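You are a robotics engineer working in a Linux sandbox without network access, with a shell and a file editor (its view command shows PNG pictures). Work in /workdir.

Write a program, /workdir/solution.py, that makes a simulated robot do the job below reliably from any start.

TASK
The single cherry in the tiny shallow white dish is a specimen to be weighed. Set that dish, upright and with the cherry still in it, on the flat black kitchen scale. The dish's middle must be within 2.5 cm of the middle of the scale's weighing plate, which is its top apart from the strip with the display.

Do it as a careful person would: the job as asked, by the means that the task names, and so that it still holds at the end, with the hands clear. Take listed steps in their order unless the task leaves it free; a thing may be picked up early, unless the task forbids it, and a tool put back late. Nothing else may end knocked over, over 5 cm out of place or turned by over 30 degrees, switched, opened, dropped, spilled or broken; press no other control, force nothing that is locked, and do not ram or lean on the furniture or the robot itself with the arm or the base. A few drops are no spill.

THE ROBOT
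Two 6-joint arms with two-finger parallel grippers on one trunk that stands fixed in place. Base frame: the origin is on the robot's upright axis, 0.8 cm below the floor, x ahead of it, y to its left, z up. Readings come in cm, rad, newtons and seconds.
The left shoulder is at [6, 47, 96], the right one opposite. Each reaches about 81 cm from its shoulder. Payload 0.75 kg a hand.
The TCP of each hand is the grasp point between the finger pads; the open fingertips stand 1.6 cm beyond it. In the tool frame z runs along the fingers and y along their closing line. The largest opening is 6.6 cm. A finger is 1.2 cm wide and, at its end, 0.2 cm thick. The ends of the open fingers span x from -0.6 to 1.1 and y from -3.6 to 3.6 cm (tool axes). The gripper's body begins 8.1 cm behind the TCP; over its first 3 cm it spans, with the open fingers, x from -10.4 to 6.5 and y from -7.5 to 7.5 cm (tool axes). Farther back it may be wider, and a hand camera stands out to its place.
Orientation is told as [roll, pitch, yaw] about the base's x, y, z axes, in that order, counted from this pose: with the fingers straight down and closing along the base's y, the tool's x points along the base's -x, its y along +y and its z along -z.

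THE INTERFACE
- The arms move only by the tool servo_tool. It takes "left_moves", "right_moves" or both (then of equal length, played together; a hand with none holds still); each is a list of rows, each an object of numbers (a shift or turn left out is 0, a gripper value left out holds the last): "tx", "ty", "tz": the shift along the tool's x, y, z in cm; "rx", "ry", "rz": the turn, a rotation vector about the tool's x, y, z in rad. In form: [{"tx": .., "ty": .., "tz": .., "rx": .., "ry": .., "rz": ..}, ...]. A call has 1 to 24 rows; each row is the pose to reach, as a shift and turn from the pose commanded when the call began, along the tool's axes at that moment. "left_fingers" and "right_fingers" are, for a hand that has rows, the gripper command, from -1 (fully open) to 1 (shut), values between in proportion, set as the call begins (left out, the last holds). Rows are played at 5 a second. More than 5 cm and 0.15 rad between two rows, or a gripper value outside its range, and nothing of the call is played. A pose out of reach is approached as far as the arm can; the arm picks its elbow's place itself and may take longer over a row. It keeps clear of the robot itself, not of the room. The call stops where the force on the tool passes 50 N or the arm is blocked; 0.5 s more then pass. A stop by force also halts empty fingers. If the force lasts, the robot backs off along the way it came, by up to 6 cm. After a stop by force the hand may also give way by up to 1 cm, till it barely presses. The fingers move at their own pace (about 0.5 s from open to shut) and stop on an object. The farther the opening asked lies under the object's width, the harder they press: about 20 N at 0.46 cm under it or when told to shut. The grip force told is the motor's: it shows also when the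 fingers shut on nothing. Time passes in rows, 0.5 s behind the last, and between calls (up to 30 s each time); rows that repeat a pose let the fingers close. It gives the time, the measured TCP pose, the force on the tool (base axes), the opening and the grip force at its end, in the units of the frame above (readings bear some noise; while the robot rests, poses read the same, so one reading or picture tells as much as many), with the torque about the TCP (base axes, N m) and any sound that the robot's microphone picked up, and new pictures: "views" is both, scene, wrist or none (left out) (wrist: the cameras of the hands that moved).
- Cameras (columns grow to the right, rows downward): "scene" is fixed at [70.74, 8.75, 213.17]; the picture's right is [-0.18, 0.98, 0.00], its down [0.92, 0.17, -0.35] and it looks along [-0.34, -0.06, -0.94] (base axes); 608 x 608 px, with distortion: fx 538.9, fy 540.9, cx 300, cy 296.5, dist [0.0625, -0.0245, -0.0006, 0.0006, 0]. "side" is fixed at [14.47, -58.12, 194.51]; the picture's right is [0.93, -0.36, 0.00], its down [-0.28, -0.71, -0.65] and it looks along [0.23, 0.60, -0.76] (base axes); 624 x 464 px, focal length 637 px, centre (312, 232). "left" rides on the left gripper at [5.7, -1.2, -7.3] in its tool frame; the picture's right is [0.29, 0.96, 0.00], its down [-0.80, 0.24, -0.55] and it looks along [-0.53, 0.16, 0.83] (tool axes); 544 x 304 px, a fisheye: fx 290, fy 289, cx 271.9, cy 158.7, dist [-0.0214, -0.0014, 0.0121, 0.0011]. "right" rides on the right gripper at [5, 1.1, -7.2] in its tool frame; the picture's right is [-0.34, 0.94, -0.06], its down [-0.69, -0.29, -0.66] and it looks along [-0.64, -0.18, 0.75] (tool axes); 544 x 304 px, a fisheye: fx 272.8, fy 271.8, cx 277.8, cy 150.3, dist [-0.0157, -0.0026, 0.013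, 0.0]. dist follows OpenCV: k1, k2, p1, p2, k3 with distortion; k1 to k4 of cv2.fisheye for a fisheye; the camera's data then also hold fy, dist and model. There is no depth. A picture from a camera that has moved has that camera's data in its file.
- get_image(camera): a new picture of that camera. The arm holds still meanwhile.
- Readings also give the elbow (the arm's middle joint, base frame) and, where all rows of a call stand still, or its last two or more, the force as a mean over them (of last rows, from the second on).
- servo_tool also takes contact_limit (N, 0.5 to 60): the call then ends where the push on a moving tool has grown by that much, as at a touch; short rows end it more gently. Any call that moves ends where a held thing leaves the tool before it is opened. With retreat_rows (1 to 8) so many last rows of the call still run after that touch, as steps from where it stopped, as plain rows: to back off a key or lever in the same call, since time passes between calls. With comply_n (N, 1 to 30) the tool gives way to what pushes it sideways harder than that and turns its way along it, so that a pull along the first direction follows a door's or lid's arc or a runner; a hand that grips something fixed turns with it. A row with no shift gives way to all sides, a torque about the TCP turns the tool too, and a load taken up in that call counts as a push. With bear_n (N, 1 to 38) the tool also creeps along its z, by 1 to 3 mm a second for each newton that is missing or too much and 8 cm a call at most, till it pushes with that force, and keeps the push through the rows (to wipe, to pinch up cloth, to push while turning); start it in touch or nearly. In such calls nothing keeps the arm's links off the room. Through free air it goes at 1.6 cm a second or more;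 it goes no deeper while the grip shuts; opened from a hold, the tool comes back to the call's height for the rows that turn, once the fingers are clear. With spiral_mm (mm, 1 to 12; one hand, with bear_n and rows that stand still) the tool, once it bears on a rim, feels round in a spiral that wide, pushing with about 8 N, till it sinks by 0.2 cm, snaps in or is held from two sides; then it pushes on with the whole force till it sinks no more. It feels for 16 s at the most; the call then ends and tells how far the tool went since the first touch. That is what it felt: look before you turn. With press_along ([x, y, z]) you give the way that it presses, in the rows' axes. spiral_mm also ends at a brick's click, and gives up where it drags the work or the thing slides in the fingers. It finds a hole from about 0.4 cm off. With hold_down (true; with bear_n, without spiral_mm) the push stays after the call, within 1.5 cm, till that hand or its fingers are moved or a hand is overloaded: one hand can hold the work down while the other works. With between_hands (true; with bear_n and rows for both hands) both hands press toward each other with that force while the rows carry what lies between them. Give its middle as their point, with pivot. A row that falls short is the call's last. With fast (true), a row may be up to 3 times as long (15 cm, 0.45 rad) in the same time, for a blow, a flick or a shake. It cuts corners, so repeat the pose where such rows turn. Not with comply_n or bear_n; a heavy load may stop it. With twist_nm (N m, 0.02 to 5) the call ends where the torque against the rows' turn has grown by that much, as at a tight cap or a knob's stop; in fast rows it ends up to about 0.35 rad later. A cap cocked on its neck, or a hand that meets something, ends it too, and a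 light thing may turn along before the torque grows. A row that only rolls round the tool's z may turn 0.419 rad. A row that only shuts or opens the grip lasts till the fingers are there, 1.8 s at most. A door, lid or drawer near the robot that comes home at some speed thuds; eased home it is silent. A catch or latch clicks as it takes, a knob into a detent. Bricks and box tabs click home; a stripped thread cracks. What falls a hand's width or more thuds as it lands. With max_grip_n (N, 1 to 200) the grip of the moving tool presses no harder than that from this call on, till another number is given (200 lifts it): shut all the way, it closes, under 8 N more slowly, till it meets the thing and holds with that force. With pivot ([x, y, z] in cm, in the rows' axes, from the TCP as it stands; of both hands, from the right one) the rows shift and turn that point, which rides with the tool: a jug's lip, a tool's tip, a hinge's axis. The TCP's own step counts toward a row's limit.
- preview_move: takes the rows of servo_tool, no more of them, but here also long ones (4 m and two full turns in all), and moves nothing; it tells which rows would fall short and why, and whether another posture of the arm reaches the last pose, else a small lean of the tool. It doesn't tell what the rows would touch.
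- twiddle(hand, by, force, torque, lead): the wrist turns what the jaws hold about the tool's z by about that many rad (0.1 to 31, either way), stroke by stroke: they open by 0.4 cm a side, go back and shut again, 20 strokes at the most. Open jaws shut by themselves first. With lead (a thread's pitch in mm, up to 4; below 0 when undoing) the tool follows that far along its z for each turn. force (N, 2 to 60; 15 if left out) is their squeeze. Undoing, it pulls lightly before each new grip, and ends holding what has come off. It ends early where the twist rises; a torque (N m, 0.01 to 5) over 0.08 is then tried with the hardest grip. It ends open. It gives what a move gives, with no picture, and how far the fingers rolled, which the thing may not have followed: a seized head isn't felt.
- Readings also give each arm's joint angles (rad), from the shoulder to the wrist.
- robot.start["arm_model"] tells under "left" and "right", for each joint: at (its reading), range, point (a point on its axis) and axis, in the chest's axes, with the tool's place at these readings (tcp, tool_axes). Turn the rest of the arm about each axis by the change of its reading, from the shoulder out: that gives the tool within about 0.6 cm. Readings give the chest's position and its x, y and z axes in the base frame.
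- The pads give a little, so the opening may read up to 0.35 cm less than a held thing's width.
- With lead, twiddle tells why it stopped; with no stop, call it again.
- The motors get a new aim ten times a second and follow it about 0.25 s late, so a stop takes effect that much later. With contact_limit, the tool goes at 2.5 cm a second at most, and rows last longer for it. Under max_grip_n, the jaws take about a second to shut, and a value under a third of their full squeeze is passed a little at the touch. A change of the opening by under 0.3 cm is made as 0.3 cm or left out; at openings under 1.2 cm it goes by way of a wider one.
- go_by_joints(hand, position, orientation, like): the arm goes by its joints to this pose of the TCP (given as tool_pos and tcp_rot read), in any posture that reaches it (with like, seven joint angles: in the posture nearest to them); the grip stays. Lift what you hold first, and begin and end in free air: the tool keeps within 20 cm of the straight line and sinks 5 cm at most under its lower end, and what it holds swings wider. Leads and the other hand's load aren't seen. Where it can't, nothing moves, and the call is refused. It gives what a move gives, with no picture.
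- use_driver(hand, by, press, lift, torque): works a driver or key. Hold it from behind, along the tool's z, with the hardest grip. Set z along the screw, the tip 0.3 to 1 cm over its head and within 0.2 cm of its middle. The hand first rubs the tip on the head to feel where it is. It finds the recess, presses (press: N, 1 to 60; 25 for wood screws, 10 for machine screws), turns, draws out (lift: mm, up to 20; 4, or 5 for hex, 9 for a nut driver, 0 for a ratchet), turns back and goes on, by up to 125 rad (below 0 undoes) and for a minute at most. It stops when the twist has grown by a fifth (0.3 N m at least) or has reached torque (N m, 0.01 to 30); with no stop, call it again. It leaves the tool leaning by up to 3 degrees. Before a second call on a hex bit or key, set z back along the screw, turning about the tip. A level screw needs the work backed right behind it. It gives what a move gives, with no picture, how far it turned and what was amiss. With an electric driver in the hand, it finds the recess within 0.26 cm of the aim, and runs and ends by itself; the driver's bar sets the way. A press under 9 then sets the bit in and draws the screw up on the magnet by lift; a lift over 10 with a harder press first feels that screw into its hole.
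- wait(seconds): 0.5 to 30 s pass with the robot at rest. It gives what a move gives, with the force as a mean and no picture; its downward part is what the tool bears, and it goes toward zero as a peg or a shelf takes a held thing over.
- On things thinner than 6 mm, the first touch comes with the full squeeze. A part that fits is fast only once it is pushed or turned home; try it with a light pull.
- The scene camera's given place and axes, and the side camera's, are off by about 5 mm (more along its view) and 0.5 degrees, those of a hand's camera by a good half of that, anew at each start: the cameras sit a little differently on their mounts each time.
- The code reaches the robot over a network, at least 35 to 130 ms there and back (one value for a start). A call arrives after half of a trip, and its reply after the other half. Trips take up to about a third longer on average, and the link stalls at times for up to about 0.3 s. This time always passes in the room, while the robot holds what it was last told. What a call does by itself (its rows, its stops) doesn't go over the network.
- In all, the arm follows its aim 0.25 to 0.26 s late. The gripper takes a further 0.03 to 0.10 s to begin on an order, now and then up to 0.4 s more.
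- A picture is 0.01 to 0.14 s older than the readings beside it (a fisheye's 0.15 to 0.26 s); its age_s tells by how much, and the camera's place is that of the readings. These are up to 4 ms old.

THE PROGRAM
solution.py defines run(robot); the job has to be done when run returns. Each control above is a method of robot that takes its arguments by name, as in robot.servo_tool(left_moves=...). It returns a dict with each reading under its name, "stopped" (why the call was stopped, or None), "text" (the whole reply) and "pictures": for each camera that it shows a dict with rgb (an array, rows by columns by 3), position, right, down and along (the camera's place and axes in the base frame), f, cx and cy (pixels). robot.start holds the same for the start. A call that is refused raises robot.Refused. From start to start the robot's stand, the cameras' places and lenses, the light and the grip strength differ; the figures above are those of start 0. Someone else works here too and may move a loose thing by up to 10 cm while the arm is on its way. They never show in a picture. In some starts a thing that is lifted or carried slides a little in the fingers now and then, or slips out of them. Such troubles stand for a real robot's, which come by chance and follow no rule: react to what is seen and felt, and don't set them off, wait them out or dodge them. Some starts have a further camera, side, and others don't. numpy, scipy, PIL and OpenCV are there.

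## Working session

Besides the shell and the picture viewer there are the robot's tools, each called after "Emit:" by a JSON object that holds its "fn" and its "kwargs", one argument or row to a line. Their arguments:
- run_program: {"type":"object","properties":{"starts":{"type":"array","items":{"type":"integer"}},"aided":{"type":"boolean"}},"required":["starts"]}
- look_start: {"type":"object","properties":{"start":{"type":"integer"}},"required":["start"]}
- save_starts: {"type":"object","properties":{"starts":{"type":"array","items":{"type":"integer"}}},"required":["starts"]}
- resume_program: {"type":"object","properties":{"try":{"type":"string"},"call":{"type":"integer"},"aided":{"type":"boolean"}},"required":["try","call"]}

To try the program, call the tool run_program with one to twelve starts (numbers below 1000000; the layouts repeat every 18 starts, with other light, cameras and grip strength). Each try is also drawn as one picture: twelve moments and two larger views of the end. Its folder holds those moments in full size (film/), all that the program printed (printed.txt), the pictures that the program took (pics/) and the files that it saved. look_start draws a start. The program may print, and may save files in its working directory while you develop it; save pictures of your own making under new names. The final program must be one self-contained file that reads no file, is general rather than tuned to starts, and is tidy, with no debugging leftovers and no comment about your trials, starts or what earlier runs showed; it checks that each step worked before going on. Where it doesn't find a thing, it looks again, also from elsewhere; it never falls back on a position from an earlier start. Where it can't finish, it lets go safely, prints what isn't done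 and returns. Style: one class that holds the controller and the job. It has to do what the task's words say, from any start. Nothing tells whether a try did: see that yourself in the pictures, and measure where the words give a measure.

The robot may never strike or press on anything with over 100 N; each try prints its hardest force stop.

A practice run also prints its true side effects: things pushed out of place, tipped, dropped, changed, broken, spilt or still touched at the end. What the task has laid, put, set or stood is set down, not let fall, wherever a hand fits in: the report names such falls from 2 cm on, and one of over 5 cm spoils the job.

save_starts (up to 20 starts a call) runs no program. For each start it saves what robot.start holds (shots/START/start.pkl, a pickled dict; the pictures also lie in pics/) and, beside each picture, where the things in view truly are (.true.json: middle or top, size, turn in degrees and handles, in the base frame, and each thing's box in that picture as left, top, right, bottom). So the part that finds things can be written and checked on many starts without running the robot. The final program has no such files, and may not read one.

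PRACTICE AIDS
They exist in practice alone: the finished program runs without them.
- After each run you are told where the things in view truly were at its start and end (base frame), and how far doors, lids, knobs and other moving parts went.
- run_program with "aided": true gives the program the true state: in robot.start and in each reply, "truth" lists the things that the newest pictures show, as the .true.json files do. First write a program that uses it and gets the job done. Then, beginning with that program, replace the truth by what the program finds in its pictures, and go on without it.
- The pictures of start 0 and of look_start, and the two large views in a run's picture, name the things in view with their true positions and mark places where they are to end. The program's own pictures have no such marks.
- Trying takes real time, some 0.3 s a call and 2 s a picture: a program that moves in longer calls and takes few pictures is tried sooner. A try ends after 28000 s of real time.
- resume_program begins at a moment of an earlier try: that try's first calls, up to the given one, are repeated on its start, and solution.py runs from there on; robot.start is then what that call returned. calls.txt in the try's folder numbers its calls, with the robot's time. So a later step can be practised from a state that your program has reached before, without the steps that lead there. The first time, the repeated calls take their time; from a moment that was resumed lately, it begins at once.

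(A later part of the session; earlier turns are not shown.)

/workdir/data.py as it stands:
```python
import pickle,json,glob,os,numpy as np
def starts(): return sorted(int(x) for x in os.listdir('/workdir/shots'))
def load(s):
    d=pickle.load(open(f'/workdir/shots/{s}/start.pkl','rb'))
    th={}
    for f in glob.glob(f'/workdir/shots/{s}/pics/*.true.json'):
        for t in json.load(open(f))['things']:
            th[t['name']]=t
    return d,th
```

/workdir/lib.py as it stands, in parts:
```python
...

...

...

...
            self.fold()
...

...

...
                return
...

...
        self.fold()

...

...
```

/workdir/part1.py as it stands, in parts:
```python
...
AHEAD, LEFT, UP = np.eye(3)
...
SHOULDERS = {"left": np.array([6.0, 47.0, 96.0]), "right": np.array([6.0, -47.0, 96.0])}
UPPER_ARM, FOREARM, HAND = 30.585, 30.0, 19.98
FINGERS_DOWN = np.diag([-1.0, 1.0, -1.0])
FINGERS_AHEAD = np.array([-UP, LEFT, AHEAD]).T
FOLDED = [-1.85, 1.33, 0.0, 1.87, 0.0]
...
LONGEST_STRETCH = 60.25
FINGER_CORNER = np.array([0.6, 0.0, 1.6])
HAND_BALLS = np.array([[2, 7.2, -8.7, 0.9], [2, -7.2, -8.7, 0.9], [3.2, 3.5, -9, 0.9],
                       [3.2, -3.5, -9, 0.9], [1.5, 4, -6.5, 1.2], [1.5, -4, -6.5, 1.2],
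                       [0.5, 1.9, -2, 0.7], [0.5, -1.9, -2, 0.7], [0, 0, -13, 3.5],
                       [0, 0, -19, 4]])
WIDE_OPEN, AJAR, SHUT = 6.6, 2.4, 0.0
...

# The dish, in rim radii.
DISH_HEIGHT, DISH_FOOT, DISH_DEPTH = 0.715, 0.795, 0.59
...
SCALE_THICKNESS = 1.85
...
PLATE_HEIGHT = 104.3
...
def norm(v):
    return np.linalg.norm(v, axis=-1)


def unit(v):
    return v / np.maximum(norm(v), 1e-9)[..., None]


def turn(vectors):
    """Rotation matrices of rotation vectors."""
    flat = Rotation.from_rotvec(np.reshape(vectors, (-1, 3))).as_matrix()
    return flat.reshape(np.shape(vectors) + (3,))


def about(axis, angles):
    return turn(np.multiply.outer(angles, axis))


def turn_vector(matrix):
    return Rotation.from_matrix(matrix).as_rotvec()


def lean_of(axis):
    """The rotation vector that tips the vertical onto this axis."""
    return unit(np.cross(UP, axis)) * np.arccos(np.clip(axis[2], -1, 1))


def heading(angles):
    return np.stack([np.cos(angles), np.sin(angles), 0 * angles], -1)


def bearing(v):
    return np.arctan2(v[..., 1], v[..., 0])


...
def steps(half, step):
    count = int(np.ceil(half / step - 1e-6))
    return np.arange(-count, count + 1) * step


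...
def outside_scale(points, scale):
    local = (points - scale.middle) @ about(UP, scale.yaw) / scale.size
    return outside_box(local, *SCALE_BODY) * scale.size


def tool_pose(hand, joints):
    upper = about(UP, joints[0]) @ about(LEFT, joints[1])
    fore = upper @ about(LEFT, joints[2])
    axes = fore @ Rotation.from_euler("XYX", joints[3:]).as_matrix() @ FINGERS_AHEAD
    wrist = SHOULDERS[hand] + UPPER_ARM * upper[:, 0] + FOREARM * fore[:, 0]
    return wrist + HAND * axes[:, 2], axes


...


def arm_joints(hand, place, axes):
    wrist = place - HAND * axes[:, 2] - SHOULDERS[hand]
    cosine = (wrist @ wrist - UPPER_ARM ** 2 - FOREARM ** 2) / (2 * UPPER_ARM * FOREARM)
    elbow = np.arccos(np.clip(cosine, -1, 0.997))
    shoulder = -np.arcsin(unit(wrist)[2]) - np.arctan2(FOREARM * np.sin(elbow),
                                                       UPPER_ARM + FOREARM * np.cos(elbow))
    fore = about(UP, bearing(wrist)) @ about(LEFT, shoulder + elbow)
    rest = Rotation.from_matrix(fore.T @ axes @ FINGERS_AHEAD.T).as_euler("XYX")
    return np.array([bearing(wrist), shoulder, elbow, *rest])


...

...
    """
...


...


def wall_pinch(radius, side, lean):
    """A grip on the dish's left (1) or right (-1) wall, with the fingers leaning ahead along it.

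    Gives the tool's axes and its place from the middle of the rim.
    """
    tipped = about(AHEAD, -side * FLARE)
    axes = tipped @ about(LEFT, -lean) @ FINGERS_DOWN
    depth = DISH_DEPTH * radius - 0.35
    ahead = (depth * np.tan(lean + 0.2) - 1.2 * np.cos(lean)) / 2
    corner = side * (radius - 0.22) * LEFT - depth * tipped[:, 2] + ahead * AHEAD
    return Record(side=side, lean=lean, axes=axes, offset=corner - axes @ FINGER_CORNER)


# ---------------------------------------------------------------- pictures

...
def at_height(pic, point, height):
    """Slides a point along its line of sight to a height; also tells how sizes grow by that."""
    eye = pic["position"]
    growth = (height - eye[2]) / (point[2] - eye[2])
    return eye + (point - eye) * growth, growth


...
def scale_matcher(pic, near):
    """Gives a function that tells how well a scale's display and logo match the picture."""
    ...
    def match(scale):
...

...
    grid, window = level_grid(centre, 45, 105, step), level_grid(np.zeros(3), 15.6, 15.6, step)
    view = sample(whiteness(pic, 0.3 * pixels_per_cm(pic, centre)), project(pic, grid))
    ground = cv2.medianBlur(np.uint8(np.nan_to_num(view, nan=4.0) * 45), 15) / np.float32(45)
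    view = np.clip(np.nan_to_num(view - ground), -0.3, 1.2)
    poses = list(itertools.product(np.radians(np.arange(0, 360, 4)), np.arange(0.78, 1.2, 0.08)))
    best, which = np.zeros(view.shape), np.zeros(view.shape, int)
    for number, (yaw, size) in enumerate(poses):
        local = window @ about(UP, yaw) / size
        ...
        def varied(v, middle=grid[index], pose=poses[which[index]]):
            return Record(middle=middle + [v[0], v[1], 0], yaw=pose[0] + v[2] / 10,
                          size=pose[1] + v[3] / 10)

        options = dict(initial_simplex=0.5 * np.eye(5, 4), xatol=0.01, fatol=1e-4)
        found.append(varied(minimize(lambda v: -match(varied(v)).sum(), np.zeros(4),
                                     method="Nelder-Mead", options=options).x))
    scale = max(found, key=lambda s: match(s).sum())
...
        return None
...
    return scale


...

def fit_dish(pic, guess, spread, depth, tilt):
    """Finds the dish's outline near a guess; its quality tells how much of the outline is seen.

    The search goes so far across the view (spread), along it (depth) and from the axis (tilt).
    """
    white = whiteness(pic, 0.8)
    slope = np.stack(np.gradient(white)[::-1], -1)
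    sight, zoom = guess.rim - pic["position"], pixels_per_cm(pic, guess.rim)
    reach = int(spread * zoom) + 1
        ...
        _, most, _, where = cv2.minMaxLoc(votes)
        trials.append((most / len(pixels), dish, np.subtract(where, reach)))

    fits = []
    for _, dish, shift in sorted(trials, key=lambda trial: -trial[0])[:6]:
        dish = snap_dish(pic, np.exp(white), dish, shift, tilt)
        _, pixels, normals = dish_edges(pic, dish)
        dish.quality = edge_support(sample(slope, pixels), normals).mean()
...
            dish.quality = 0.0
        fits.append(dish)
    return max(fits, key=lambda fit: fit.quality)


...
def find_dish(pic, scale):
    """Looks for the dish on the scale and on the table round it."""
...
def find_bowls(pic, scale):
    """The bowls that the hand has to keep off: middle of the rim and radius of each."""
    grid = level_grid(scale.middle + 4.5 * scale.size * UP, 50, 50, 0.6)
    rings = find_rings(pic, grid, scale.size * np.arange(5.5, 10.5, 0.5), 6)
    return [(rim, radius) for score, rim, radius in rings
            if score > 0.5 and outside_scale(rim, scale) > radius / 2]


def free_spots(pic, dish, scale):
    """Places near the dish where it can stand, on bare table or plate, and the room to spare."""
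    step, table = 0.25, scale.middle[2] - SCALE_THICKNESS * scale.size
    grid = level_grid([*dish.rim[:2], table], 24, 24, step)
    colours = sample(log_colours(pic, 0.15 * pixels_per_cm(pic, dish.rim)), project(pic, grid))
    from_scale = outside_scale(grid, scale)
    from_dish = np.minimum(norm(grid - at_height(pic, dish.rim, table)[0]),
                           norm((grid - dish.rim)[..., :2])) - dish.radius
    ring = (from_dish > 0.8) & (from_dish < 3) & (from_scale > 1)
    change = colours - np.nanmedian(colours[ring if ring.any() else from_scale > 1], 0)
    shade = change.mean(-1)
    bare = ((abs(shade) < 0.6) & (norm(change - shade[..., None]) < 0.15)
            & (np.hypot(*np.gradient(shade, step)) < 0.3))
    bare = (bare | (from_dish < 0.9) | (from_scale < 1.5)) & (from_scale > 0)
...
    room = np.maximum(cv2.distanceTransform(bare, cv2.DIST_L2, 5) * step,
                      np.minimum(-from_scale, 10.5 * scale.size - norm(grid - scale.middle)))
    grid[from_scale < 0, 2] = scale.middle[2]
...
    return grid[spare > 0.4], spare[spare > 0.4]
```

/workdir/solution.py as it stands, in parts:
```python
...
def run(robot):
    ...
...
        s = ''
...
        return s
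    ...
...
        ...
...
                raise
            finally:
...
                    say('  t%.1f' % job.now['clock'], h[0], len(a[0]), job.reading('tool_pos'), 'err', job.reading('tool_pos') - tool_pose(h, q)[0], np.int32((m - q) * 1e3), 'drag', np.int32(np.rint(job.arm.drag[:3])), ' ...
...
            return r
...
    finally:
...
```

```bash
cd /workdir && python3 - <<'E'
s=open('part1.py').read()
s=s.replace('''FOLDED = [-1.85, 1.33, 0.0, 1.87, 0.0]
''','''FOLDED = [-1.85, 1.33, 0.0, 1.87, 0.0]
LOOKOUT = [-1.7, 0.45, 0.0, 2.15, 0.0]
''')
s=s.replace('''def wall_pinch(''','''def lead(joints, drag):
    """How far the command has to lie beyond the joints, against their sag and their friction.

    drag tells, from -1 to 1, which way each joint was last driven.
    """
    lever = UPPER_ARM * np.cos(joints[1]) + FOREARM * np.cos(joints[1] + joints[2])
    load = max(0.00055 * (lever - 12), 0.003)
    return [0, -load, 0, 0, 0, 0] + drag * [0.0025, load, 0.007, 0.003, 0.004, 0.003]


def eased(count):
    return (1 - np.cos(np.linspace(0, np.pi, count + 1)[1:])) / 2


def wall_pinch(''')
s=s.replace('''def find_scale(pic, height):
    """Searches the level plane at this height for the scale's display and logo."""
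    step, centre = 0.6, np.array([50.0, 0.0, height])''','''def find_scale(pic):
    """Searches a level plane for the scale's display and logo; their size gives a rough height."""
    step, centre = 0.6, np.array([50.0, 0.0, PLATE_HEIGHT])''')
s=s.replace('''    return scale if match(scale).sum() > 1.68 else None
''','''    if match(scale).sum() < 1.68:
        return None
    eye = pic["position"][2]
    scale.size *= eye / (eye + (scale.size - 1) * PLATE_HEIGHT)
    scale.middle = at_height(pic, scale.middle, scale.size * PLATE_HEIGHT)[0]
    return scale
''')
s=s.replace('''    bare = np.pad(cv2.medianBlur(np.uint8(bare), 3)[1:-1, 1:-1], 1)
''','''    _, patches = cv2.connectedComponents(np.pad(cv2.medianBlur(np.uint8(bare), 3)[1:-1, 1:-1], 1))
    bare = np.uint8(np.isin(patches, patches[(patches > 0) & (from_scale < 1)]))
''')
s=s.replace('''    grid, spare = grid[::2, ::2], room[::2, ::2] - dish.radius''','''    grid, spare = grid[::3, ::3], room[::3, ::3] - dish.radius''')
s=s.replace('''        if abs(norm(dish.rim - pic["position"]) - norm(sight)) > 1.5 * depth:
''','''        if (abs(norm(dish.rim - pic["position"]) - norm(sight)) > 1.5 * depth
                or norm(dish.axis - guess.axis) > 2 * tilt + 0.02):
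''')
open('part1.py','w').write(s)
E
cat > part2.py <<'E'


# ---------------------------------------------------------------- controller and job

class Weighing:
    """Drives one arm at a time, self.arm.

    Places are kept as the surveying camera sees them. Each arm's shift and skew, which its own
    camera measures on the dish, turn its readings into that frame.
    """

    def __init__(self, robot):
        self.robot, self.now = robot, robot.start
        self.cameras = [name for name in ("scene", "side") if name in robot.start["pictures"]]
        self.camera = self.scale = self.dish = self.bowls = self.spots = self.held = None
        self.doubted_scale = False
        self.arms = []
        for hand in SHOULDERS:
            self.arm = Record(hand=hand, shift=np.zeros(3), skew=np.eye(3), drag=np.zeros(6))
            (place, axes), pic = self.pose(), robot.start["pictures"][hand]
            self.arm.aim = self.joints()
            self.arm.eye = (pic["position"] - place) @ axes
            self.arm.gaze = unit(pic["along"] - 0.25 * pic["down"]) @ axes
            self.arms.append(self.arm)

    # ------------------------------------------------------------ readings

    def reading(self, name):
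        return np.array(self.now[f"{self.arm.hand}_{name}"])

    def pose(self):
        axes = Rotation.from_euler("xyz", self.reading("tcp_rot")).as_matrix() @ FINGERS_DOWN
        return self.reading("tool_pos") + self.arm.shift, axes @ self.arm.skew

    def joints_for(self, place, axes, longest=LONGEST_STRETCH):
        """Joint angles for a pose; one that is out of reach is drawn in at its height."""
        place, axes = place - self.arm.shift, axes @ self.arm.skew.T
        wrist = place - HAND * axes[:, 2] - SHOULDERS[self.arm.hand]
        excess = norm(wrist[:2]) - np.sqrt(max(longest ** 2 - wrist[2] ** 2, 1))
        return arm_joints(self.arm.hand, place - max(excess, 0) * heading(bearing(wrist)), axes)

    def joints(self):
        return self.joints_for(*self.pose(), np.inf)

    def pinching(self):
        return 0.1 < self.reading("opening") < 1.2 and self.reading("grasp_force") > 3

    def picture(self, camera):
        self.now = {**self.now, **self.robot.get_image(camera=camera)}
        pic = dict(self.now["pictures"][camera])
        if camera == self.arm.hand:
            place, axes = self.pose()
            skew = axes @ self.arm.skew @ axes.T
            pic["position"] = place + skew @ (pic["position"] + self.arm.shift - place)
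            pic.update({name: skew @ pic[name] for name in ("right", "down", "along")})
        return pic

    # ------------------------------------------------------------ moves

    def play(self, path, opening=None):
        """Plays a path of joint angles, cut into rows and calls of the allowed size."""
        arm, last = self.arm, self.joints()
        aims = [arm.aim]
        for joints in [*path, path[-1]]:
            arm.drag = np.clip(arm.drag + (joints - last) / 0.002, -1, 1)
            aim, last = joints + lead(joints, arm.drag), joints
            step = tool_step(arm.hand, aims[-1], aim)
            count = int(max(norm(step[:3]) / 4.5, norm(step[3:]) / 0.135)) + 1
            aims.extend(np.linspace(aims[-1], aim, count + 1)[1:])
        fingers = {} if opening is None else {f"{arm.hand}_fingers": 1 - 2 * opening / WIDE_OPEN}
        for first in range(1, len(aims), 24):
            batch = aims[first:first + 24]
            rows = [dict(zip(ROW_KEYS, tool_step(arm.hand, arm.aim, aim).tolist())) for aim in batch]
            self.now = self.robot.servo_tool(**{f"{arm.hand}_moves": rows}, **fingers)
            arm.aim = batch[-1]
            if self.now["stopped"]:
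                arm.aim, arm.drag = self.joints(), np.zeros(6)
                raise RuntimeError(f"the arm was stopped ({self.now['stopped']})")

    def trim(self):
        """After a move through free air: makes up for most of what the arm fell short."""
        joints = self.joints()
        self.arm.aim = self.arm.aim + 0.7 * (joints + lead(joints, self.arm.drag) - self.arm.aim)

    def swing_to(self, joints, opening=None):
        start = self.joints()
        change = abs(joints - start).max()
        if change > 0.05 or opening is not None:
            self.play(start + np.outer(eased(int(change / 0.09) + 3), joints - start), opening)
            if abs(self.joints() - joints).max() > 0.25:
                raise RuntimeError("the arm did not get where it should")
            self.trim()

    def fold(self, swing=None):
        self.swing_to(np.r_[self.joints()[0], FOLDED])
        if swing is not None:
            self.swing_to(np.r_[swing, FOLDED])

    def slide(self, place, axes, pace=1.2, opening=None):
        """Goes in a straight line, about pace cm a row; tells by how much the hand is off."""
        start, start_axes = self.pose()
        twist = turn_vector(axes @ start_axes.T)
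        count = min(int(max(norm(place - start), 15 * norm(twist)) / pace) + 2, 21)
        path = [self.joints_for(start + part * (place - start), turn(part * twist) @ start_axes)
                for part in eased(count)]
        self.play(path, opening)
        return self.reading("tool_pos") - tool_pose(self.arm.hand, path[-1])[0]

    def reach(self, place, axes, within=0.3, **how):
        for _ in range(4):
            miss = norm(self.slide(place, axes, **how))
            if miss > 3:
                break
            self.trim()
            if miss < within:
                break
        if miss > within + 0.6:
            raise RuntimeError("the hand did not get where it should")

    def set_fingers(self, opening):
        self.play([self.joints()] * 3, opening)

    # ------------------------------------------------------------ looking

    def viewpoints(self):
        """Names cameras to look with, moving the arms aside and about as the search goes on."""
        yield from self.cameras
        for self.arm in self.arms:
            self.fold(-1.2 * np.sign(SHOULDERS[self.arm.hand][1]))
        yield from self.cameras

    def survey(self):
        for camera in self.viewpoints():
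            pic = self.picture(camera)
            scale = find_scale(pic)
            dish = scale and find_dish(pic, scale)
            if dish and dish.cherry is not None:
                self.camera, self.scale, self.dish = camera, scale, dish
                self.bowls, self.spots = find_bowls(pic, scale), free_spots(pic, dish, scale)
                return True
        return False

    def strayed(self, pic, dish):
        """How far from this place a surveying picture shows the dish; None if it doesn't."""
        seen = fit_dish(pic, dish, 3.5, 6, 0)
        if seen.quality < 0.55:
            return None
        return at_height(pic, seen.rim, dish.rim[2])[0] - dish.rim

    def look_closely(self, guess, spread, tilt):
        for _ in range(2):
            seen = fit_dish(self.picture(self.arm.hand), guess, spread, spread, tilt)
            if seen.quality > 0.4:
                return seen
        raise RuntimeError("the hand's camera does not show the dish where it should be")

    def calibrate(self, spread, tilt):
        """Measures the hand's pose against the dish, which is level unless it lies on an edge."""
        seen, (place, axes) = self.look_closely(self.dish, spread, tilt), self.pose()
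        level = abs(outside_scale(self.dish.rim, self.scale)) > DISH_FOOT * self.dish.radius
        fix = turn(-lean_of(seen.axis) * level)
        self.arm.skew = self.arm.skew @ axes.T @ fix @ axes
        self.arm.shift = self.arm.shift + self.dish.rim - place - fix @ (seen.rim - place)
        self.dish.axis = fix @ seen.axis

    def carried(self):
        place, axes = self.pose()
        return Record(rim=place + axes @ self.held.rim, axis=axes @ self.held.axis,
                      radius=self.dish.radius)

    def note_hold(self, dish):
        place, axes = self.pose()
        self.held = Record(rim=(dish.rim - place) @ axes, axis=dish.axis @ axes)

    def check_hold(self):
        if not self.pinching():
            raise RuntimeError("the dish is not between the fingers")
        self.note_hold(self.look_closely(self.carried(), 1.5, 0.2))

    # ------------------------------------------------------------ planning

    def clearance(self, points):
        """Distance from the table, the scale and the bowls."""
        scale = self.scale
        height = points[..., 2] - scale.middle[2]
        gaps = [height + SCALE_THICKNESS * scale.size,
                np.maximum(height, outside_scale(points, scale))]
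        gaps += [np.maximum(points[..., 2] - rim[2], norm((points - rim)[..., :2]) - radius) - 1
                 for rim, radius in self.bowls]
        return np.min(gaps, 0)

    def effort(self, arm, grip, rims):
        """How awkward this grip is on dishes at these places, for a fan of headings each."""
        fan = steps(1.0, 0.125)
        headings = bearing(rims - SHOULDERS[arm.hand])[:, None] + fan
        balls = np.vstack([HAND_BALLS, [*(arm.eye - 0.7 * arm.gaze), 1.2]])
        balls = np.vstack([balls - [0, 0, back, 0] for back in (0, 5, 10)])
        local = grip.offset + np.vstack([-HAND * arm.skew[2], balls[:, :3]]) @ grip.axes.T
        points = rims[:, None, None] + local @ about(UP, -headings)
        stretch = norm(points[..., 0, :] - arm.shift - SHOULDERS[arm.hand] + UP)
        gap = (self.clearance(points[..., 1:, :]) - balls[:, 3]).min(-1)
        cost = (0.1 * np.maximum(stretch - 56, 0) ** 2 + 2 * np.maximum(1.5 - gap, 0) ** 2
                + 20 * np.maximum(stretch - LONGEST_STRETCH, 0) + 20 * np.maximum(0.3 - gap, 0)
                + 2 * fan ** 2 + 6 * (grip.lean - 0.5) ** 2)
        return cost, headings

    def plan(self):
        """Chooses arm and grip, and where the dish goes: onto the plate or to a spot on the way."""
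        dish = self.dish
        options = [(arm, wall_pinch(dish.radius, side, lean)) for arm in self.arms
                   for side in (1, -1) for lean in np.radians(np.arange(15, 60, 5))]
        for count in (0, None):
            spots, spare = self.spots[0][:count], self.spots[1][:count]
            goals = np.vstack([self.scale.middle, spots])
            rims = np.vstack([dish.rim, goals + DISH_HEIGHT * dish.radius * UP])
            costs, headings = map(np.array, zip(*[self.effort(*o, rims) for o in options]))
            sides = np.array([[grip.side] for _, grip in options])
            costs[:, 0] += 4 * np.maximum(heading(headings[:, 0] + sides * np.pi / 2) @ dish.cherry, 0) ** 2
            least = costs.min(2)
            onward = np.r_[0, RELAY_COST + 3 / spare + (least[:, 2:] + least[:, 1:2]).min(0)]
            total = least[:, :1] + least[:, 1:] + onward
            if total.min() < RELAY_COST:
                break
        if total.min() > 60:
            raise RuntimeError("the dish or the plate is out of reach")
        option, goal = np.unravel_index(total.argmin(), total.shape)
        best = headings[option, np.arange(len(rims)), costs[option].argmin(1)]
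        arm, grip = options[option]
        return Record(arm=arm, grip=grip, pick=best[0], goal=goals[goal], put=best[goal + 1],
                      cost=total.min())

    # ------------------------------------------------------------ the job

    def grip_pose(self, plan):
        frame = turn(lean_of(self.dish.axis)) @ about(UP, plan.pick)
        return self.dish.rim + frame @ plan.grip.offset, frame @ plan.grip.axes

    def face_dish(self, plan):
        """Points the hand's camera at the dish from a safe distance."""
        for self.arm in self.arms:
            self.fold()
        self.arm = plan.arm
        focus = self.arm.eye + 21 * self.arm.gaze
        axes = self.grip_pose(plan)[1] @ turn(-lean_of(unit(focus + HAND * UP)))
        joints = self.joints_for(self.dish.rim - axes @ focus, axes)
        self.fold(joints[0])
        self.swing_to(joints, WIDE_OPEN)
        if self.camera in self.cameras:
            offset = self.strayed(self.picture(self.camera), self.dish)
            if offset is not None and norm(offset) > 0.7:
                raise RuntimeError("the dish has been moved")
        self.calibrate(4.5, 0.13)

    def take(self, plan):
        """Sets the fingers astride the dish's wall, under the eye of the camera, and shuts them."""
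        self.stand_off(plan, 3.4, 0.13, AJAR)
        self.stand_off(plan, 0, 0)
        self.set_fingers(SHUT)
        self.note_hold(self.dish)
        self.check_hold()

    def stand_off(self, plan, height, tilt, opening=None):
        for _ in range(4):
            place, axes = self.grip_pose(plan)
            place = place + height * axes[:, 2] / axes[2, 2]
            self.reach(place, axes, opening=opening)
            self.calibrate(2, tilt)
            miss = norm(self.pose()[0] - place)
            if miss < 0.4:
                return
            if miss > 1 + height:
                break
        raise RuntimeError("the fingers did not come in line with the dish's wall")

    def bring(self, foot, plan, direction, **how):
        """Brings the lowest point of the held dish to a height, and levels the dish on the way."""
        axes = about(UP, direction) @ plan.grip.axes
        slant = lean_of(axes @ self.held.axis)
        axes = turn(-unit(slant) * min(norm(slant), 0.12)) @ axes
        axis = axes @ self.held.axis
        rim = foot + self.dish.radius * (DISH_HEIGHT * axis + DISH_FOOT * norm(axis[:2]) * UP)
        self.reach(rim - axes @ self.held.rim, axes, **how)
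        self.check_hold()

    def carry(self, plan):
        """Carries the dish, just high enough to clear the scale, to a little above its goal."""
        home = self.dish.rim - DISH_HEIGHT * self.dish.radius * UP
        height = self.scale.middle[2] + 1.4
        self.bring(np.r_[home[:2], height], plan, plan.pick, within=0.5, pace=0.8)
        self.bring(np.r_[plan.goal[:2], height], plan, plan.put, within=0.6)
        if self.camera in self.cameras:
            pic = self.picture(self.camera)
            if scale_matcher(pic, self.scale.middle)(self.scale).max() < 0.6 and not self.doubted_scale:
                self.doubted_scale = True
                self.bring(np.r_[home[:2], height], plan, plan.pick, within=0.6)
                raise RuntimeError("the scale is not seen where it was")
            offset = self.strayed(pic, self.carried())
            if offset is not None:
                self.arm.shift = self.arm.shift + offset
        self.bring(plan.goal + 0.6 * UP, plan, plan.put, within=0.4, pace=0.6)

    def set_down(self):
        """Lowers the hand until it stays behind its command, as the dish has come to stand."""
        place, axes = self.pose()
        for depth in np.arange(0.5, 6, 0.5):
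            if self.slide(place - depth * UP, axes)[2] > 0.7 or not self.pinching():
                return
        raise RuntimeError("nothing was felt under the dish")

    def withdraw(self):
        if self.reading("opening") < 1.8:
            self.set_fingers(2.0)
        place, axes = self.pose()
        away = unit(UP - axes[:, 2])
        self.reach(place + 4 * away, axes, within=1.0, pace=0.8)
        self.reach(place + 4 * away - 8 * axes[:, 2] + 2 * UP, axes, within=2.0, pace=2.0)
        self.fold()

    def transfer(self):
        self.face_dish(self.plan())
        plan = self.plan()
        if plan.arm is self.arm:
            self.take(plan)
            self.carry(plan)

    def attempt(self, step):
        try:
            step()
            return True
        except (RuntimeError, self.robot.Refused) as trouble:
            print(f"Trouble in {step.__name__}: {trouble}.")
            return False

    def work(self):
        for rounds_left in reversed(range(9)):
            if not self.survey():
                return print("Not done: the scale and the dish with its cherry are not to be seen.")
            miss = norm((self.dish.rim - self.scale.middle)[:2])
            if miss < (1.7 if rounds_left else 2.5):
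                return print(f"Done: the dish stands {miss:.1f} cm from the middle of the plate.")
            if not rounds_left:
                return print(f"Not done: the dish is {miss:.1f} cm from the middle of the plate.")
            self.attempt(self.transfer)
            if self.pinching():
                self.attempt(self.set_down)
            if not self.attempt(self.withdraw):
                self.attempt(self.withdraw)


def run(robot):
    Weighing(robot).work()
E
python3 - <<'E'
s=open('/workdir/part1.py').read()
s=s.replace('''def arm_joints(''','''def tool_step(hand, start, end):
    """Shift and turn from one set of joint angles to another, in the tool's axes at the first."""
    (place, axes), (end_place, end_axes) = tool_pose(hand, start), tool_pose(hand, end)
    return np.r_[(end_place - place) @ axes, turn_vector(axes.T @ end_axes)]


def arm_joints(''')
s=s.replace('''WIDE_OPEN, AJAR, SHUT = 6.6, 2.4, 0.0
''','''WIDE_OPEN, AJAR, SHUT = 6.6, 2.4, 0.0
ROW_KEYS = ("tx", "ty", "tz", "rx", "ry", "rz")
RELAY_COST = 6.0
''')
open('/workdir/part1.py','w').write(s)
E
cat > shim.py <<'E'


# ---- development only
import pickle as _pk, os as _os, traceback as _tb
_OPT = dict(OPTIONS)
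def run(robot):
    np.set_printoptions(precision=2, suppress=True, linewidth=250)
    out = open('dev.txt', 'w'); fits = []; moves = []; last = {}
    def say(*a): print(*a, file=out, flush=True)
    def truth(r):
        s = ''
        for t in r.get('truth') or []:
            if t['name'] in ('salt dish', 'kitchen scale pan', 'cherry'):
                v = (t.get('centre', t.get('top')), t.get('tilt') if t['name'] == 'salt dish' else t.get('yaw') if t['name'] != 'cherry' else '')
                if last.get(t['name']) != v: s += f" {t['name'].split()[-1]} {v[0]} {v[1]}"
                last[t['name']] = v
        return s
    if _OPT.get('noside'): robot.start['pictures'].pop('side', None)
    job = Weighing(robot); say('start', truth(robot.start))
    g = globals(); fd = g['fit_dish']
    def fit(pic, guess, *a):
        f = fd(pic, guess, *a); hand = pic.get('model') == 'fisheye'
        if hand or a[0] > 1:
            say('    fit', 'hand' if hand else 'fixed', a, 'q%.2f' % f.quality, f.rim - guess.rim, np.degrees(lean_of(f.axis))[:2], truth(job.now))
            fits.append((pic, dict(vars(guess)), a, dict(vars(f)), job.now.get('truth'), job.pose()))
        return f
    g['fit_dish'] = fit
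    def wrap(name):
        fn = getattr(job, name)
        def w(*a, **k):
            if name not in ('play', 'plan', 'calibrate'): say(name)
            if name == 'play': q0, aim0, drag0 = job.joints(), job.arm.aim, job.arm.drag
            try: r = fn(*a, **k)
            except Exception as e:
                if name in ('transfer', 'withdraw', 'set_down'): say('!!', name, repr(e))
                raise
            finally:
                if name == 'play':
                    q = a[0][-1]; m = job.joints(); h = job.arm.hand
                    moves.append((h, q0, q, m, aim0, job.arm.aim, drag0, job.arm.drag, job.now['clock']))
                    say('  t%.1f' % job.now['clock'], h[0], len(a[0]), job.reading('tool_pos'), 'err', job.reading('tool_pos') - tool_pose(h, q)[0], np.int32((m - q) * 1e3), 'drag', np.int32(np.rint(job.arm.drag[:3])), 'F%.0f' % norm(job.reading('force')), 'o', job.reading('opening'), job.now['stopped'] or '', truth(job.now), [l for l in job.now['text'].split('\n') if 'sound' in l or 'heard' in l] or '')
            if name == 'plan':
                say('plan', r.arm.hand, 'side', r.grip.side, 'lean %.0f' % np.degrees(r.grip.lean), 'pick %.0f put %.0f' % (np.degrees(r.pick), np.degrees(r.put)), r.goal, 'cost %.1f' % getattr(r, 'cost', -1))
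            if name == 'calibrate': say('    cal', job.arm.shift, np.degrees(turn_vector(job.arm.skew)))
            if name == 'survey' and job.dish: say('  ', job.camera, 'plate', job.scale.middle, 'dish', job.dish.rim, 'r%.2f' % job.dish.radius, job.dish.cherry, truth(job.now))
            return r
        w.__name__ = name
        setattr(job, name, w)
    for n in ('play', 'plan', 'calibrate', 'survey', 'face_dish', 'take', 'carry', 'set_down', 'withdraw', 'transfer'): wrap(n)
    try: job.work()
    except Exception: _tb.print_exc()
    finally:
        _pk.dump(fits, open('fits.pkl', 'wb')); _pk.dump(moves, open('moves.pkl', 'wb')); g['fit_dish'] = fd
E
cat > build.sh <<'E'
#!/bin/sh
cd /workdir
if [ "$1" = final ]; then cat part1.py part2.py > solution.py; else (cat part1.py part2.py; sed "s/OPTIONS/$1/" shim.py) > solution.py; fi
cat part1.py part2.py > lib.py
python3 -m py_compile solution.py
E
chmod +x build.sh; ./build.sh
cat > t5.py <<'E'
from data import *; from lib import *; import time,sys
from multiprocessing import Pool
np.set_printoptions(precision=1,suppress=True,linewidth=200)
class R:
    def __init__(s,d): s.start=d
    def get_image(s,camera): return s.start
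def one(s):
    cv2.setNumThreads(1)
    d,th=load(s); j=Weighing(R(d)); j.viewpoints=lambda: iter(j.cameras)
    if not j.survey(): return f'{s} not found'
    t=time.time()
    try: p=j.plan()
    except RuntimeError as e: return f'{s} {e}'
    t=time.time()-t; S=SHOULDERS[p.arm.hand]
    st=[norm(r+about(UP,h)@(p.grip.offset-HAND*p.grip.axes[:,2])-S) for r,h in((j.dish.rim,p.pick),(p.goal+2.3*UP,p.put))]
    return f'{s} {j.camera} dz{j.scale.middle[2]-th["kitchen scale pan"]["top"][2]:.1f} {p.arm.hand} side{p.grip.side} lean{np.degrees(p.grip.lean):.0f} fan {np.degrees([p.pick-bearing(j.dish.rim-S),p.put-bearing(p.goal-S)])} stretch {np.array(st)} goal {(p.goal-j.scale.middle)@about(UP,j.scale.yaw)} cost {p.cost:.1f} t{t:.1f}'
if __name__=='__main__':
    for l in Pool(2).imap(one,[int(a) for a in sys.argv[1:]] or sorted(starts(),key=lambda s:s%18)): print(l)
E
export OMP_NUM_THREADS=1 OPENBLAS_NUM_THREADS=1; python3 t5.py
```

```text
0 scene dz-0.1 right side-1 lean45 fan [  0.  -14.3] stretch [43.6 57.5] goal [0. 0. 0.] cost 1.6 t0.0
18 scene dz-0.4 right side1 lean50 fan [ 0.  14.3] stretch [43.2 57.4] goal [0. 0. 0.] cost 2.2 t0.0
36 scene dz-0.8 right side1 lean45 fan [ 0.  21.5] stretch [44.3 58. ] goal [0. 0. 0.] cost 1.9 t0.0
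1 scene dz0.2 left side-1 lean30 fan [0. 0.] stretch [47.8 44.2] goal [0. 0. 0.] cost 0.0 t0.0
19 scene dz1.0 left side-1 lean30 fan [0. 0.] stretch [47.5 43.9] goal [0. 0. 0.] cost 0.0 t0.0
37 scene dz0.9 left side-1 lean30 fan [0. 0.] stretch [48.2 44.9] goal [0. 0. 0.] cost 0.0 t0.0
2 scene dz0.0 left side-1 lean40 fan [-14.3   0. ] stretch [56.9 49.8] goal [0. 0. 0.] cost 0.8 t0.0
20 scene dz0.5 left side-1 lean35 fan [-14.3   0. ] stretch [56.9 50.4] goal [0. 0. 0.] cost 0.4 t0.0
38 scene dz0.1 left side-1 lean40 fan [-14.3   0. ] stretch [56.5 49.6] goal [0. 0. 0.] cost 0.7 t0.0
3 scene dz-0.2 left side-1 lean30 fan [0. 0.] stretch [47.8 40.3] goal [0. 0. 0.] cost 0.0 t0.0
21 scene dz-0.1 left side-1 lean30 fan [0. 0.] stretch [48.3 40.7] goal [0. 0. 0.] cost 0.0 t0.0
39 scene dz-0.2 left side-1 lean30 fan [0. 0.] stretch [48.5 40.9] goal [0. 0. 0.] cost 0.0 t0.0
4 scene dz-0.5 left side-1 lean40 fan [-14.3   0. ] stretch [56.2 49.9] goal [0. 0. 0.] cost 0.6 t0.0
22 scene dz-0.6 left side-1 lean40 fan [-14.3   0. ] stretch [56.6 50.3] goal [0. 0. 0.] cost 0.7 t0.0
40 scene dz-0.4 left side-1 lean40 fan [-14.3   0. ] stretch [56.  49.9] goal [0. 0. 0.] cost 0.6 t0.0
5 scene dz-0.7 left side-1 lean30 fan [0. 0.] stretch [46.  45.8] goal [0. 0. 0.] cost 0.0 t0.0
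23 scene dz-0.8 left side-1 lean30 fan [0. 0.] stretch [45.4 45.2] goal [0. 0. 0.] cost 0.0 t0.0
41 scene dz-1.4 left side-1 lean30 fan [0. 0.] stretch [43.6 43.3] goal [0. 0. 0.] cost 0.0 t0.0
6 scene dz0.2 right side-1 lean45 fan [-14.3  -7.2] stretch [58.2 56.6] goal [12.3 -1.1 -1.7] cost 11.4 t2.0
24 scene dz0.1 right side-1 lean50 fan [-14.3  -7.2] stretch [57.9 56.3] goal [12.5 -2.2 -1.7] cost 11.8 t2.4
42 scene dz-0.2 right side-1 lean45 fan [-14.3   0. ] stretch [56.6 55.9] goal [12.3 -1.1 -1.7] cost 10.6 t2.4
7 scene dz0.3 right side1 lean30 fan [0. 0.] stretch [41.2 55.9] goal [0. 0. 0.] cost 0.0 t0.0
25 scene dz0.2 right side1 lean30 fan [0. 0.] stretch [41.1 55.8] goal [0. 0. 0.] cost 0.0 t0.0
43 scene dz-0.1 right side1 lean30 fan [0. 0.] stretch [40.5 55.2] goal [0. 0. 0.] cost 0.0 t0.0
8 scene dz-0.1 left side-1 lean35 fan [  0.  -14.3] stretch [54.6 56.2] goal [0. 0. 0.] cost 0.3 t0.0
26 scene dz-0.0 left side-1 lean35 fan [ 0.  -7.2] stretch [53.4 56. ] goal [0. 0. 0.] cost 0.2 t0.0
44 scene dz0.2 left side-1 lean35 fan [  0.  -14.3] stretch [54.3 56.2] goal [0. 0. 0.] cost 0.3 t0.0
9 scene dz-0.9 left side-1 lean30 fan [0. 0.] stretch [41.1 33.1] goal [0. 0. 0.] cost 0.0 t0.0
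27 scene dz-0.5 left side-1 lean30 fan [0. 0.] stretch [39.6 31.8] goal [0. 0. 0.] cost 0.0 t0.0
45 scene dz-0.8 left side-1 lean30 fan [0. 0.] stretch [40.5 32.8] goal [0. 0. 0.] cost 0.0 t0.0
10 scene dz-0.5 left side-1 lean45 fan [-14.3   0. ] stretch [57.8 51.3] goal [0. 0. 0.] cost 1.6 t0.0
28 scene dz-0.4 left side-1 lean45 fan [-14.3   0. ] stretch [57.8 51.3] goal [0. 0. 0.] cost 1.6 t0.0
46 scene dz-0.2 left side-1 lean45 fan [-14.3   0. ] stretch [57.8 51.2] goal [0. 0. 0.] cost 1.6 t0.0
11 scene dz-0.4 left side-1 lean50 fan [-21.5   0. ] stretch [58.5 52.1] goal [0. 0. 0.] cost 2.8 t0.0
29 scene dz-0.3 left side-1 lean45 fan [-21.5   0. ] stretch [58.3 52. ] goal [0. 0. 0.] cost 2.0 t0.0
47 scene dz-0.3 left side-1 lean45 fan [-21.5   0. ] stretch [58.2 52.3] goal [0. 0. 0.] cost 2.0 t0.0
12 scene dz-0.2 left side-1 lean40 fan [-14.3   0. ] stretch [57.3 50.3] goal [0. 0. 0.] cost 0.9 t0.0
30 scene dz0.2 left side-1 lean40 fan [-21.5   0. ] stretch [57.5 50.6] goal [0. 0. 0.] cost 1.1 t0.0
48 scene dz-0.4 left side-1 lean40 fan [-14.3   0. ] stretch [57.2 50.2] goal [0. 0. 0.] cost 0.9 t0.0
13 scene dz0.3 right side-1 lean55 fan [-14.3  -7.2] stretch [58.  55.9] goal [14.2  0.7 -1.9] cost 13.1 t4.2
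31 scene dz0.4 right side-1 lean55 fan [-14.3  -7.2] stretch [58.8 56.6] goal [14.2 -9.4 -1.9] cost 15.1 t3.9
49 scene dz0.3 right side1 lean50 fan [14.3  7.2] stretch [58.6 56.2] goal [14.  -0.4 -1.9] cost 13.6 t3.6
14 scene dz0.1 left side-1 lean45 fan [ -7.2 -14.3] stretch [55.7 57. ] goal [0. 0. 0.] cost 1.4 t0.0
32 scene dz-0.1 left side-1 lean45 fan [ -7.2 -14.3] stretch [56.2 57.4] goal [0. 0. 0.] cost 1.6 t0.0
50 scene dz0.4 left side-1 lean45 fan [  0.  -14.3] stretch [55.9 56.1] goal [0. 0. 0.] cost 1.2 t0.0
15 scene dz-0.3 right side1 lean45 fan [-21.5  21.5] stretch [48.5 58.3] goal [0. 0. 0.] cost 2.3 t0.0
33 scene dz-0.4 left side-1 lean50 fan [-14.3 -14.3] stretch [57.  57.9] goal [0. 0. 0.] cost 2.7 t0.0
51 scene dz-0.1 left side-1 lean50 fan [-14.3 -14.3] stretch [56.6 57.3] goal [0. 0. 0.] cost 2.3 t0.0
16 scene dz0.1 left side-1 lean35 fan [  0.  -14.3] stretch [54.  56.2] goal [0. 0. 0.] cost 0.4 t0.0
34 scene dz0.4 left side-1 lean35 fan [  0.  -14.3] stretch [55.  56.9] goal [0. 0. 0.] cost 0.5 t0.0
52 scene dz0.7 left side-1 lean35 fan [  0.  -14.3] stretch [54.5 56.7] goal [0. 0. 0.] cost 0.5 t0.0
17 scene dz0.1 right side1 lean45 fan [ 0.  14.3] stretch [43.2 56.8] goal [0. 0. 0.] cost 1.3 t0.0
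35 scene dz0.1 right side1 lean45 fan [ 0.  14.3] stretch [43.2 56.8] goal [0. 0. 0.] cost 1.4 t0.0
53 scene dz-0.1 right side1 lean40 fan [ 0.  14.3] stretch [43.9 57.3] goal [0. 0. 0.] cost 1.0 t0.0
```

Emit:
{"fn": "run_program", "kwargs": {
  "starts": [2,7,13],
  "aided": true
}}

```text
start 2: the program ran to its end; ended at 68 s after 35 calls; force stops 0; side effects: none; picture: runs/006_start2/film.png
truly, at the start (base frame, cm): salt dish middle [53.3, 2.5, 103.5], turned 78.0 degrees; kitchen scale pan top [52.8, 19.3, 104.1], turned -134.0 degrees; kitchen scale tare button middle [41.2, 22.6, 104.3], slid to -0.0 (shut 0.0, open 0.2); postcard middle [55.9, 34.9, 102.3], turned -44.0 degrees; postcard middle [62.6, 40.4, 108.1], turned -44.0 degrees; postcard middle [63.4, 41.2, 108.1], turned -44.0 degrees; postcard middle [64.3, 42.1, 108.1], turned -44.0 degrees; postcard rack middle [63.5, 41.3, 106.3], turned -134.0 degrees; kitchen scale middle [51.5, 20.6, 103.2], turned -134.0 degrees; memo pencil middle [65.9, 57.9, 128.4], turned -162.0 degrees; seed booklet cover middle [70.5, 45.8, 108.8], turned to 0.0 degrees (shut 0.0, open 175.0); seed booklet middle [71.0, 45.5, 108.8], turned -134.0 degrees; receipt book cover middle [72.5, 43.9, 109.4], turned to -0.0 degrees (shut 0.0, open 175.0); receipt book middle [72.9, 43.6, 109.5], turned -134.0 degrees
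truly, at the end (base frame, cm): salt dish middle [53.3, 19.8, 105.3], turned 94.0 degrees; kitchen scale pan top [52.8, 19.3, 104.1], turned -134.0 degrees; kitchen scale tare button middle [41.2, 22.6, 104.3], slid to -0.0 (shut 0.0, open 0.2); kitchen scale middle [51.5, 20.6, 103.2], turned -134.0 degrees; cherry middle [53.3, 18.9, 105.7], turned -129.0 degrees
truly, parts that move: kitchen scale tare button slides from 0 (shut) to 2 (open) mm: -0 at the start, -0 to -0 on the way, -0 at the end; seed booklet cover turns from 0 (shut) to 175 (open) degrees: 0 at the start, 0 to 0 on the way, 0 at the end; receipt book cover turns from 0 (shut) to 175 (open) degrees: -0 at the start, -0 to -0 on the way, -0 at the end; sideboard cutlery drawer slides from 0 (shut) to 310 (open) mm: 0 at the start, 0 to 0 on the way, 0 at the end
Not done: the scale and the dish with its cherry are not to be seen.

start 7: the program ran to its end; ended at 66 s after 34 calls; force stops 0; side effects: none; picture: runs/006_start7/film.png
truly, at the start (base frame, cm): salt dish middle [37.9, -13.5, 95.7], turned 26.0 degrees; kitchen scale pan top [49.9, -3.6, 96.3], turned 174.0 degrees; strawberry middle [35.1, -29.7, 97.6], turned 58.0 degrees; strawberry middle [34.5, -32.0, 96.5], turned 7.0 degrees; strawberry middle [37.2, -30.3, 96.5], turned 145.0 degrees; strawberry middle [34.2, -34.4, 97.5], turned 7.0 degrees; dessert bowl middle [36.8, -32.7, 97.4], turned 117.0 degrees; strawberry middle [37.0, -32.7, 97.1], turned 96.0 degrees; strawberry middle [39.4, -30.9, 97.2], turned 100.0 degrees; cherry middle [37.9, -13.5, 96.0], turned 174.0 degrees; strawberry middle [36.4, -35.0, 96.4], turned -83.0 degrees; strawberry middle [39.1, -33.2, 96.4], turned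 -83.0 degrees; strawberry middle [38.5, -35.2, 97.3], turned -129.0 degrees; strawberry middle [46.3, -27.5, 97.2], turned 14.0 degrees; strawberry middle [46.9, -22.8, 96.9], turned 76.0 degrees; strawberry middle [46.4, -25.2, 96.4], turned -74.0 degrees
truly, at the end (base frame, cm): salt dish middle [50.7, -3.5, 97.4], turned 26.0 degrees; kitchen scale pan top [49.9, -3.6, 96.3], turned 174.0 degrees; strawberry middle [35.1, -29.7, 97.6], turned 58.0 degrees; strawberry middle [34.2, -34.4, 97.5], turned 7.0 degrees; strawberry middle [34.5, -32.0, 96.5], turned 7.0 degrees; dessert bowl middle [36.8, -32.7, 97.4], turned 117.0 degrees; strawberry middle [37.0, -32.7, 97.1], turned 96.0 degrees; strawberry middle [37.2, -30.3, 96.5], turned 145.0 degrees; strawberry middle [36.4, -35.0, 96.4], turned -83.0 degrees; strawberry middle [39.4, -30.9, 97.2], turned 100.0 degrees; strawberry middle [38.5, -35.2, 97.3], turned -129.0 degrees; strawberry middle [39.1, -33.2, 96.4], turned -83.0 degrees; strawberry middle [46.3, -27.5, 97.2], turned 14.0 degrees; strawberry middle [46.4, -25.2, 96.4], turned -74.0 degrees; half baguette middle [46.9, -45.9, 107.2]; strawberry middle [46.9, -22.8, 96.9], turned 76.0 degrees
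truly, parts that move: kitchen scale tare button slides from 0 (shut) to 2 (open) mm: -0 at the start, -0 to -0 on the way, -0 at the end
Not done: the scale and the dish with its cherry are not to be seen.

start 13: the program ran to its end; ended at 122 s after 61 calls; force stops 0; side effects: none; picture: runs/006_start13/film.png
truly, at the start (base frame, cm): salt dish middle [62.3, -7.0, 108.2], turned 79.0 degrees; kitchen scale pan top [61.5, 10.5, 108.9], turned -133.0 degrees; kitchen scale tare button middle [49.3, 13.8, 109.1], slid to -0.0 (shut 0.0, open 0.2); postcard middle [64.5, 26.9, 107.0], turned -43.0 degrees; postcard middle [71.4, 32.7, 113.1], turned -43.0 degrees; postcard middle [72.2, 33.6, 113.1], turned -43.0 degrees; postcard rack middle [72.3, 33.6, 111.1], turned -133.0 degrees; postcard middle [73.1, 34.6, 113.1], turned -43.0 degrees
truly, at the end (base frame, cm): salt dish middle [62.0, 10.8, 110.2], turned 84.0 degrees; kitchen scale pan top [61.5, 10.5, 108.9], turned -133.0 degrees; kitchen scale tare button middle [49.3, 13.8, 109.1], slid to -0.0 (shut 0.0, open 0.2)
truly, parts that move: kitchen scale tare button slides from 0 (shut) to 2 (open) mm: -0 at the start, -0 to -0 on the way, -0 at the end; sideboard cutlery drawer slides from 0 (shut) to 323 (open) mm: 0 at the start, 0 to 0 on the way, 0 at the end; seed booklet cover turns from 0 (shut) to 175 (open) degrees: 0 at the start, 0 to 0 on the way, 0 at the end; receipt book cover turns from 0 (shut) to 175 (open) degrees: -0 at the start, -0 to -0 on the way, -0 at the end
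Not done: the scale and the dish with its cherry are not to be seen.
```

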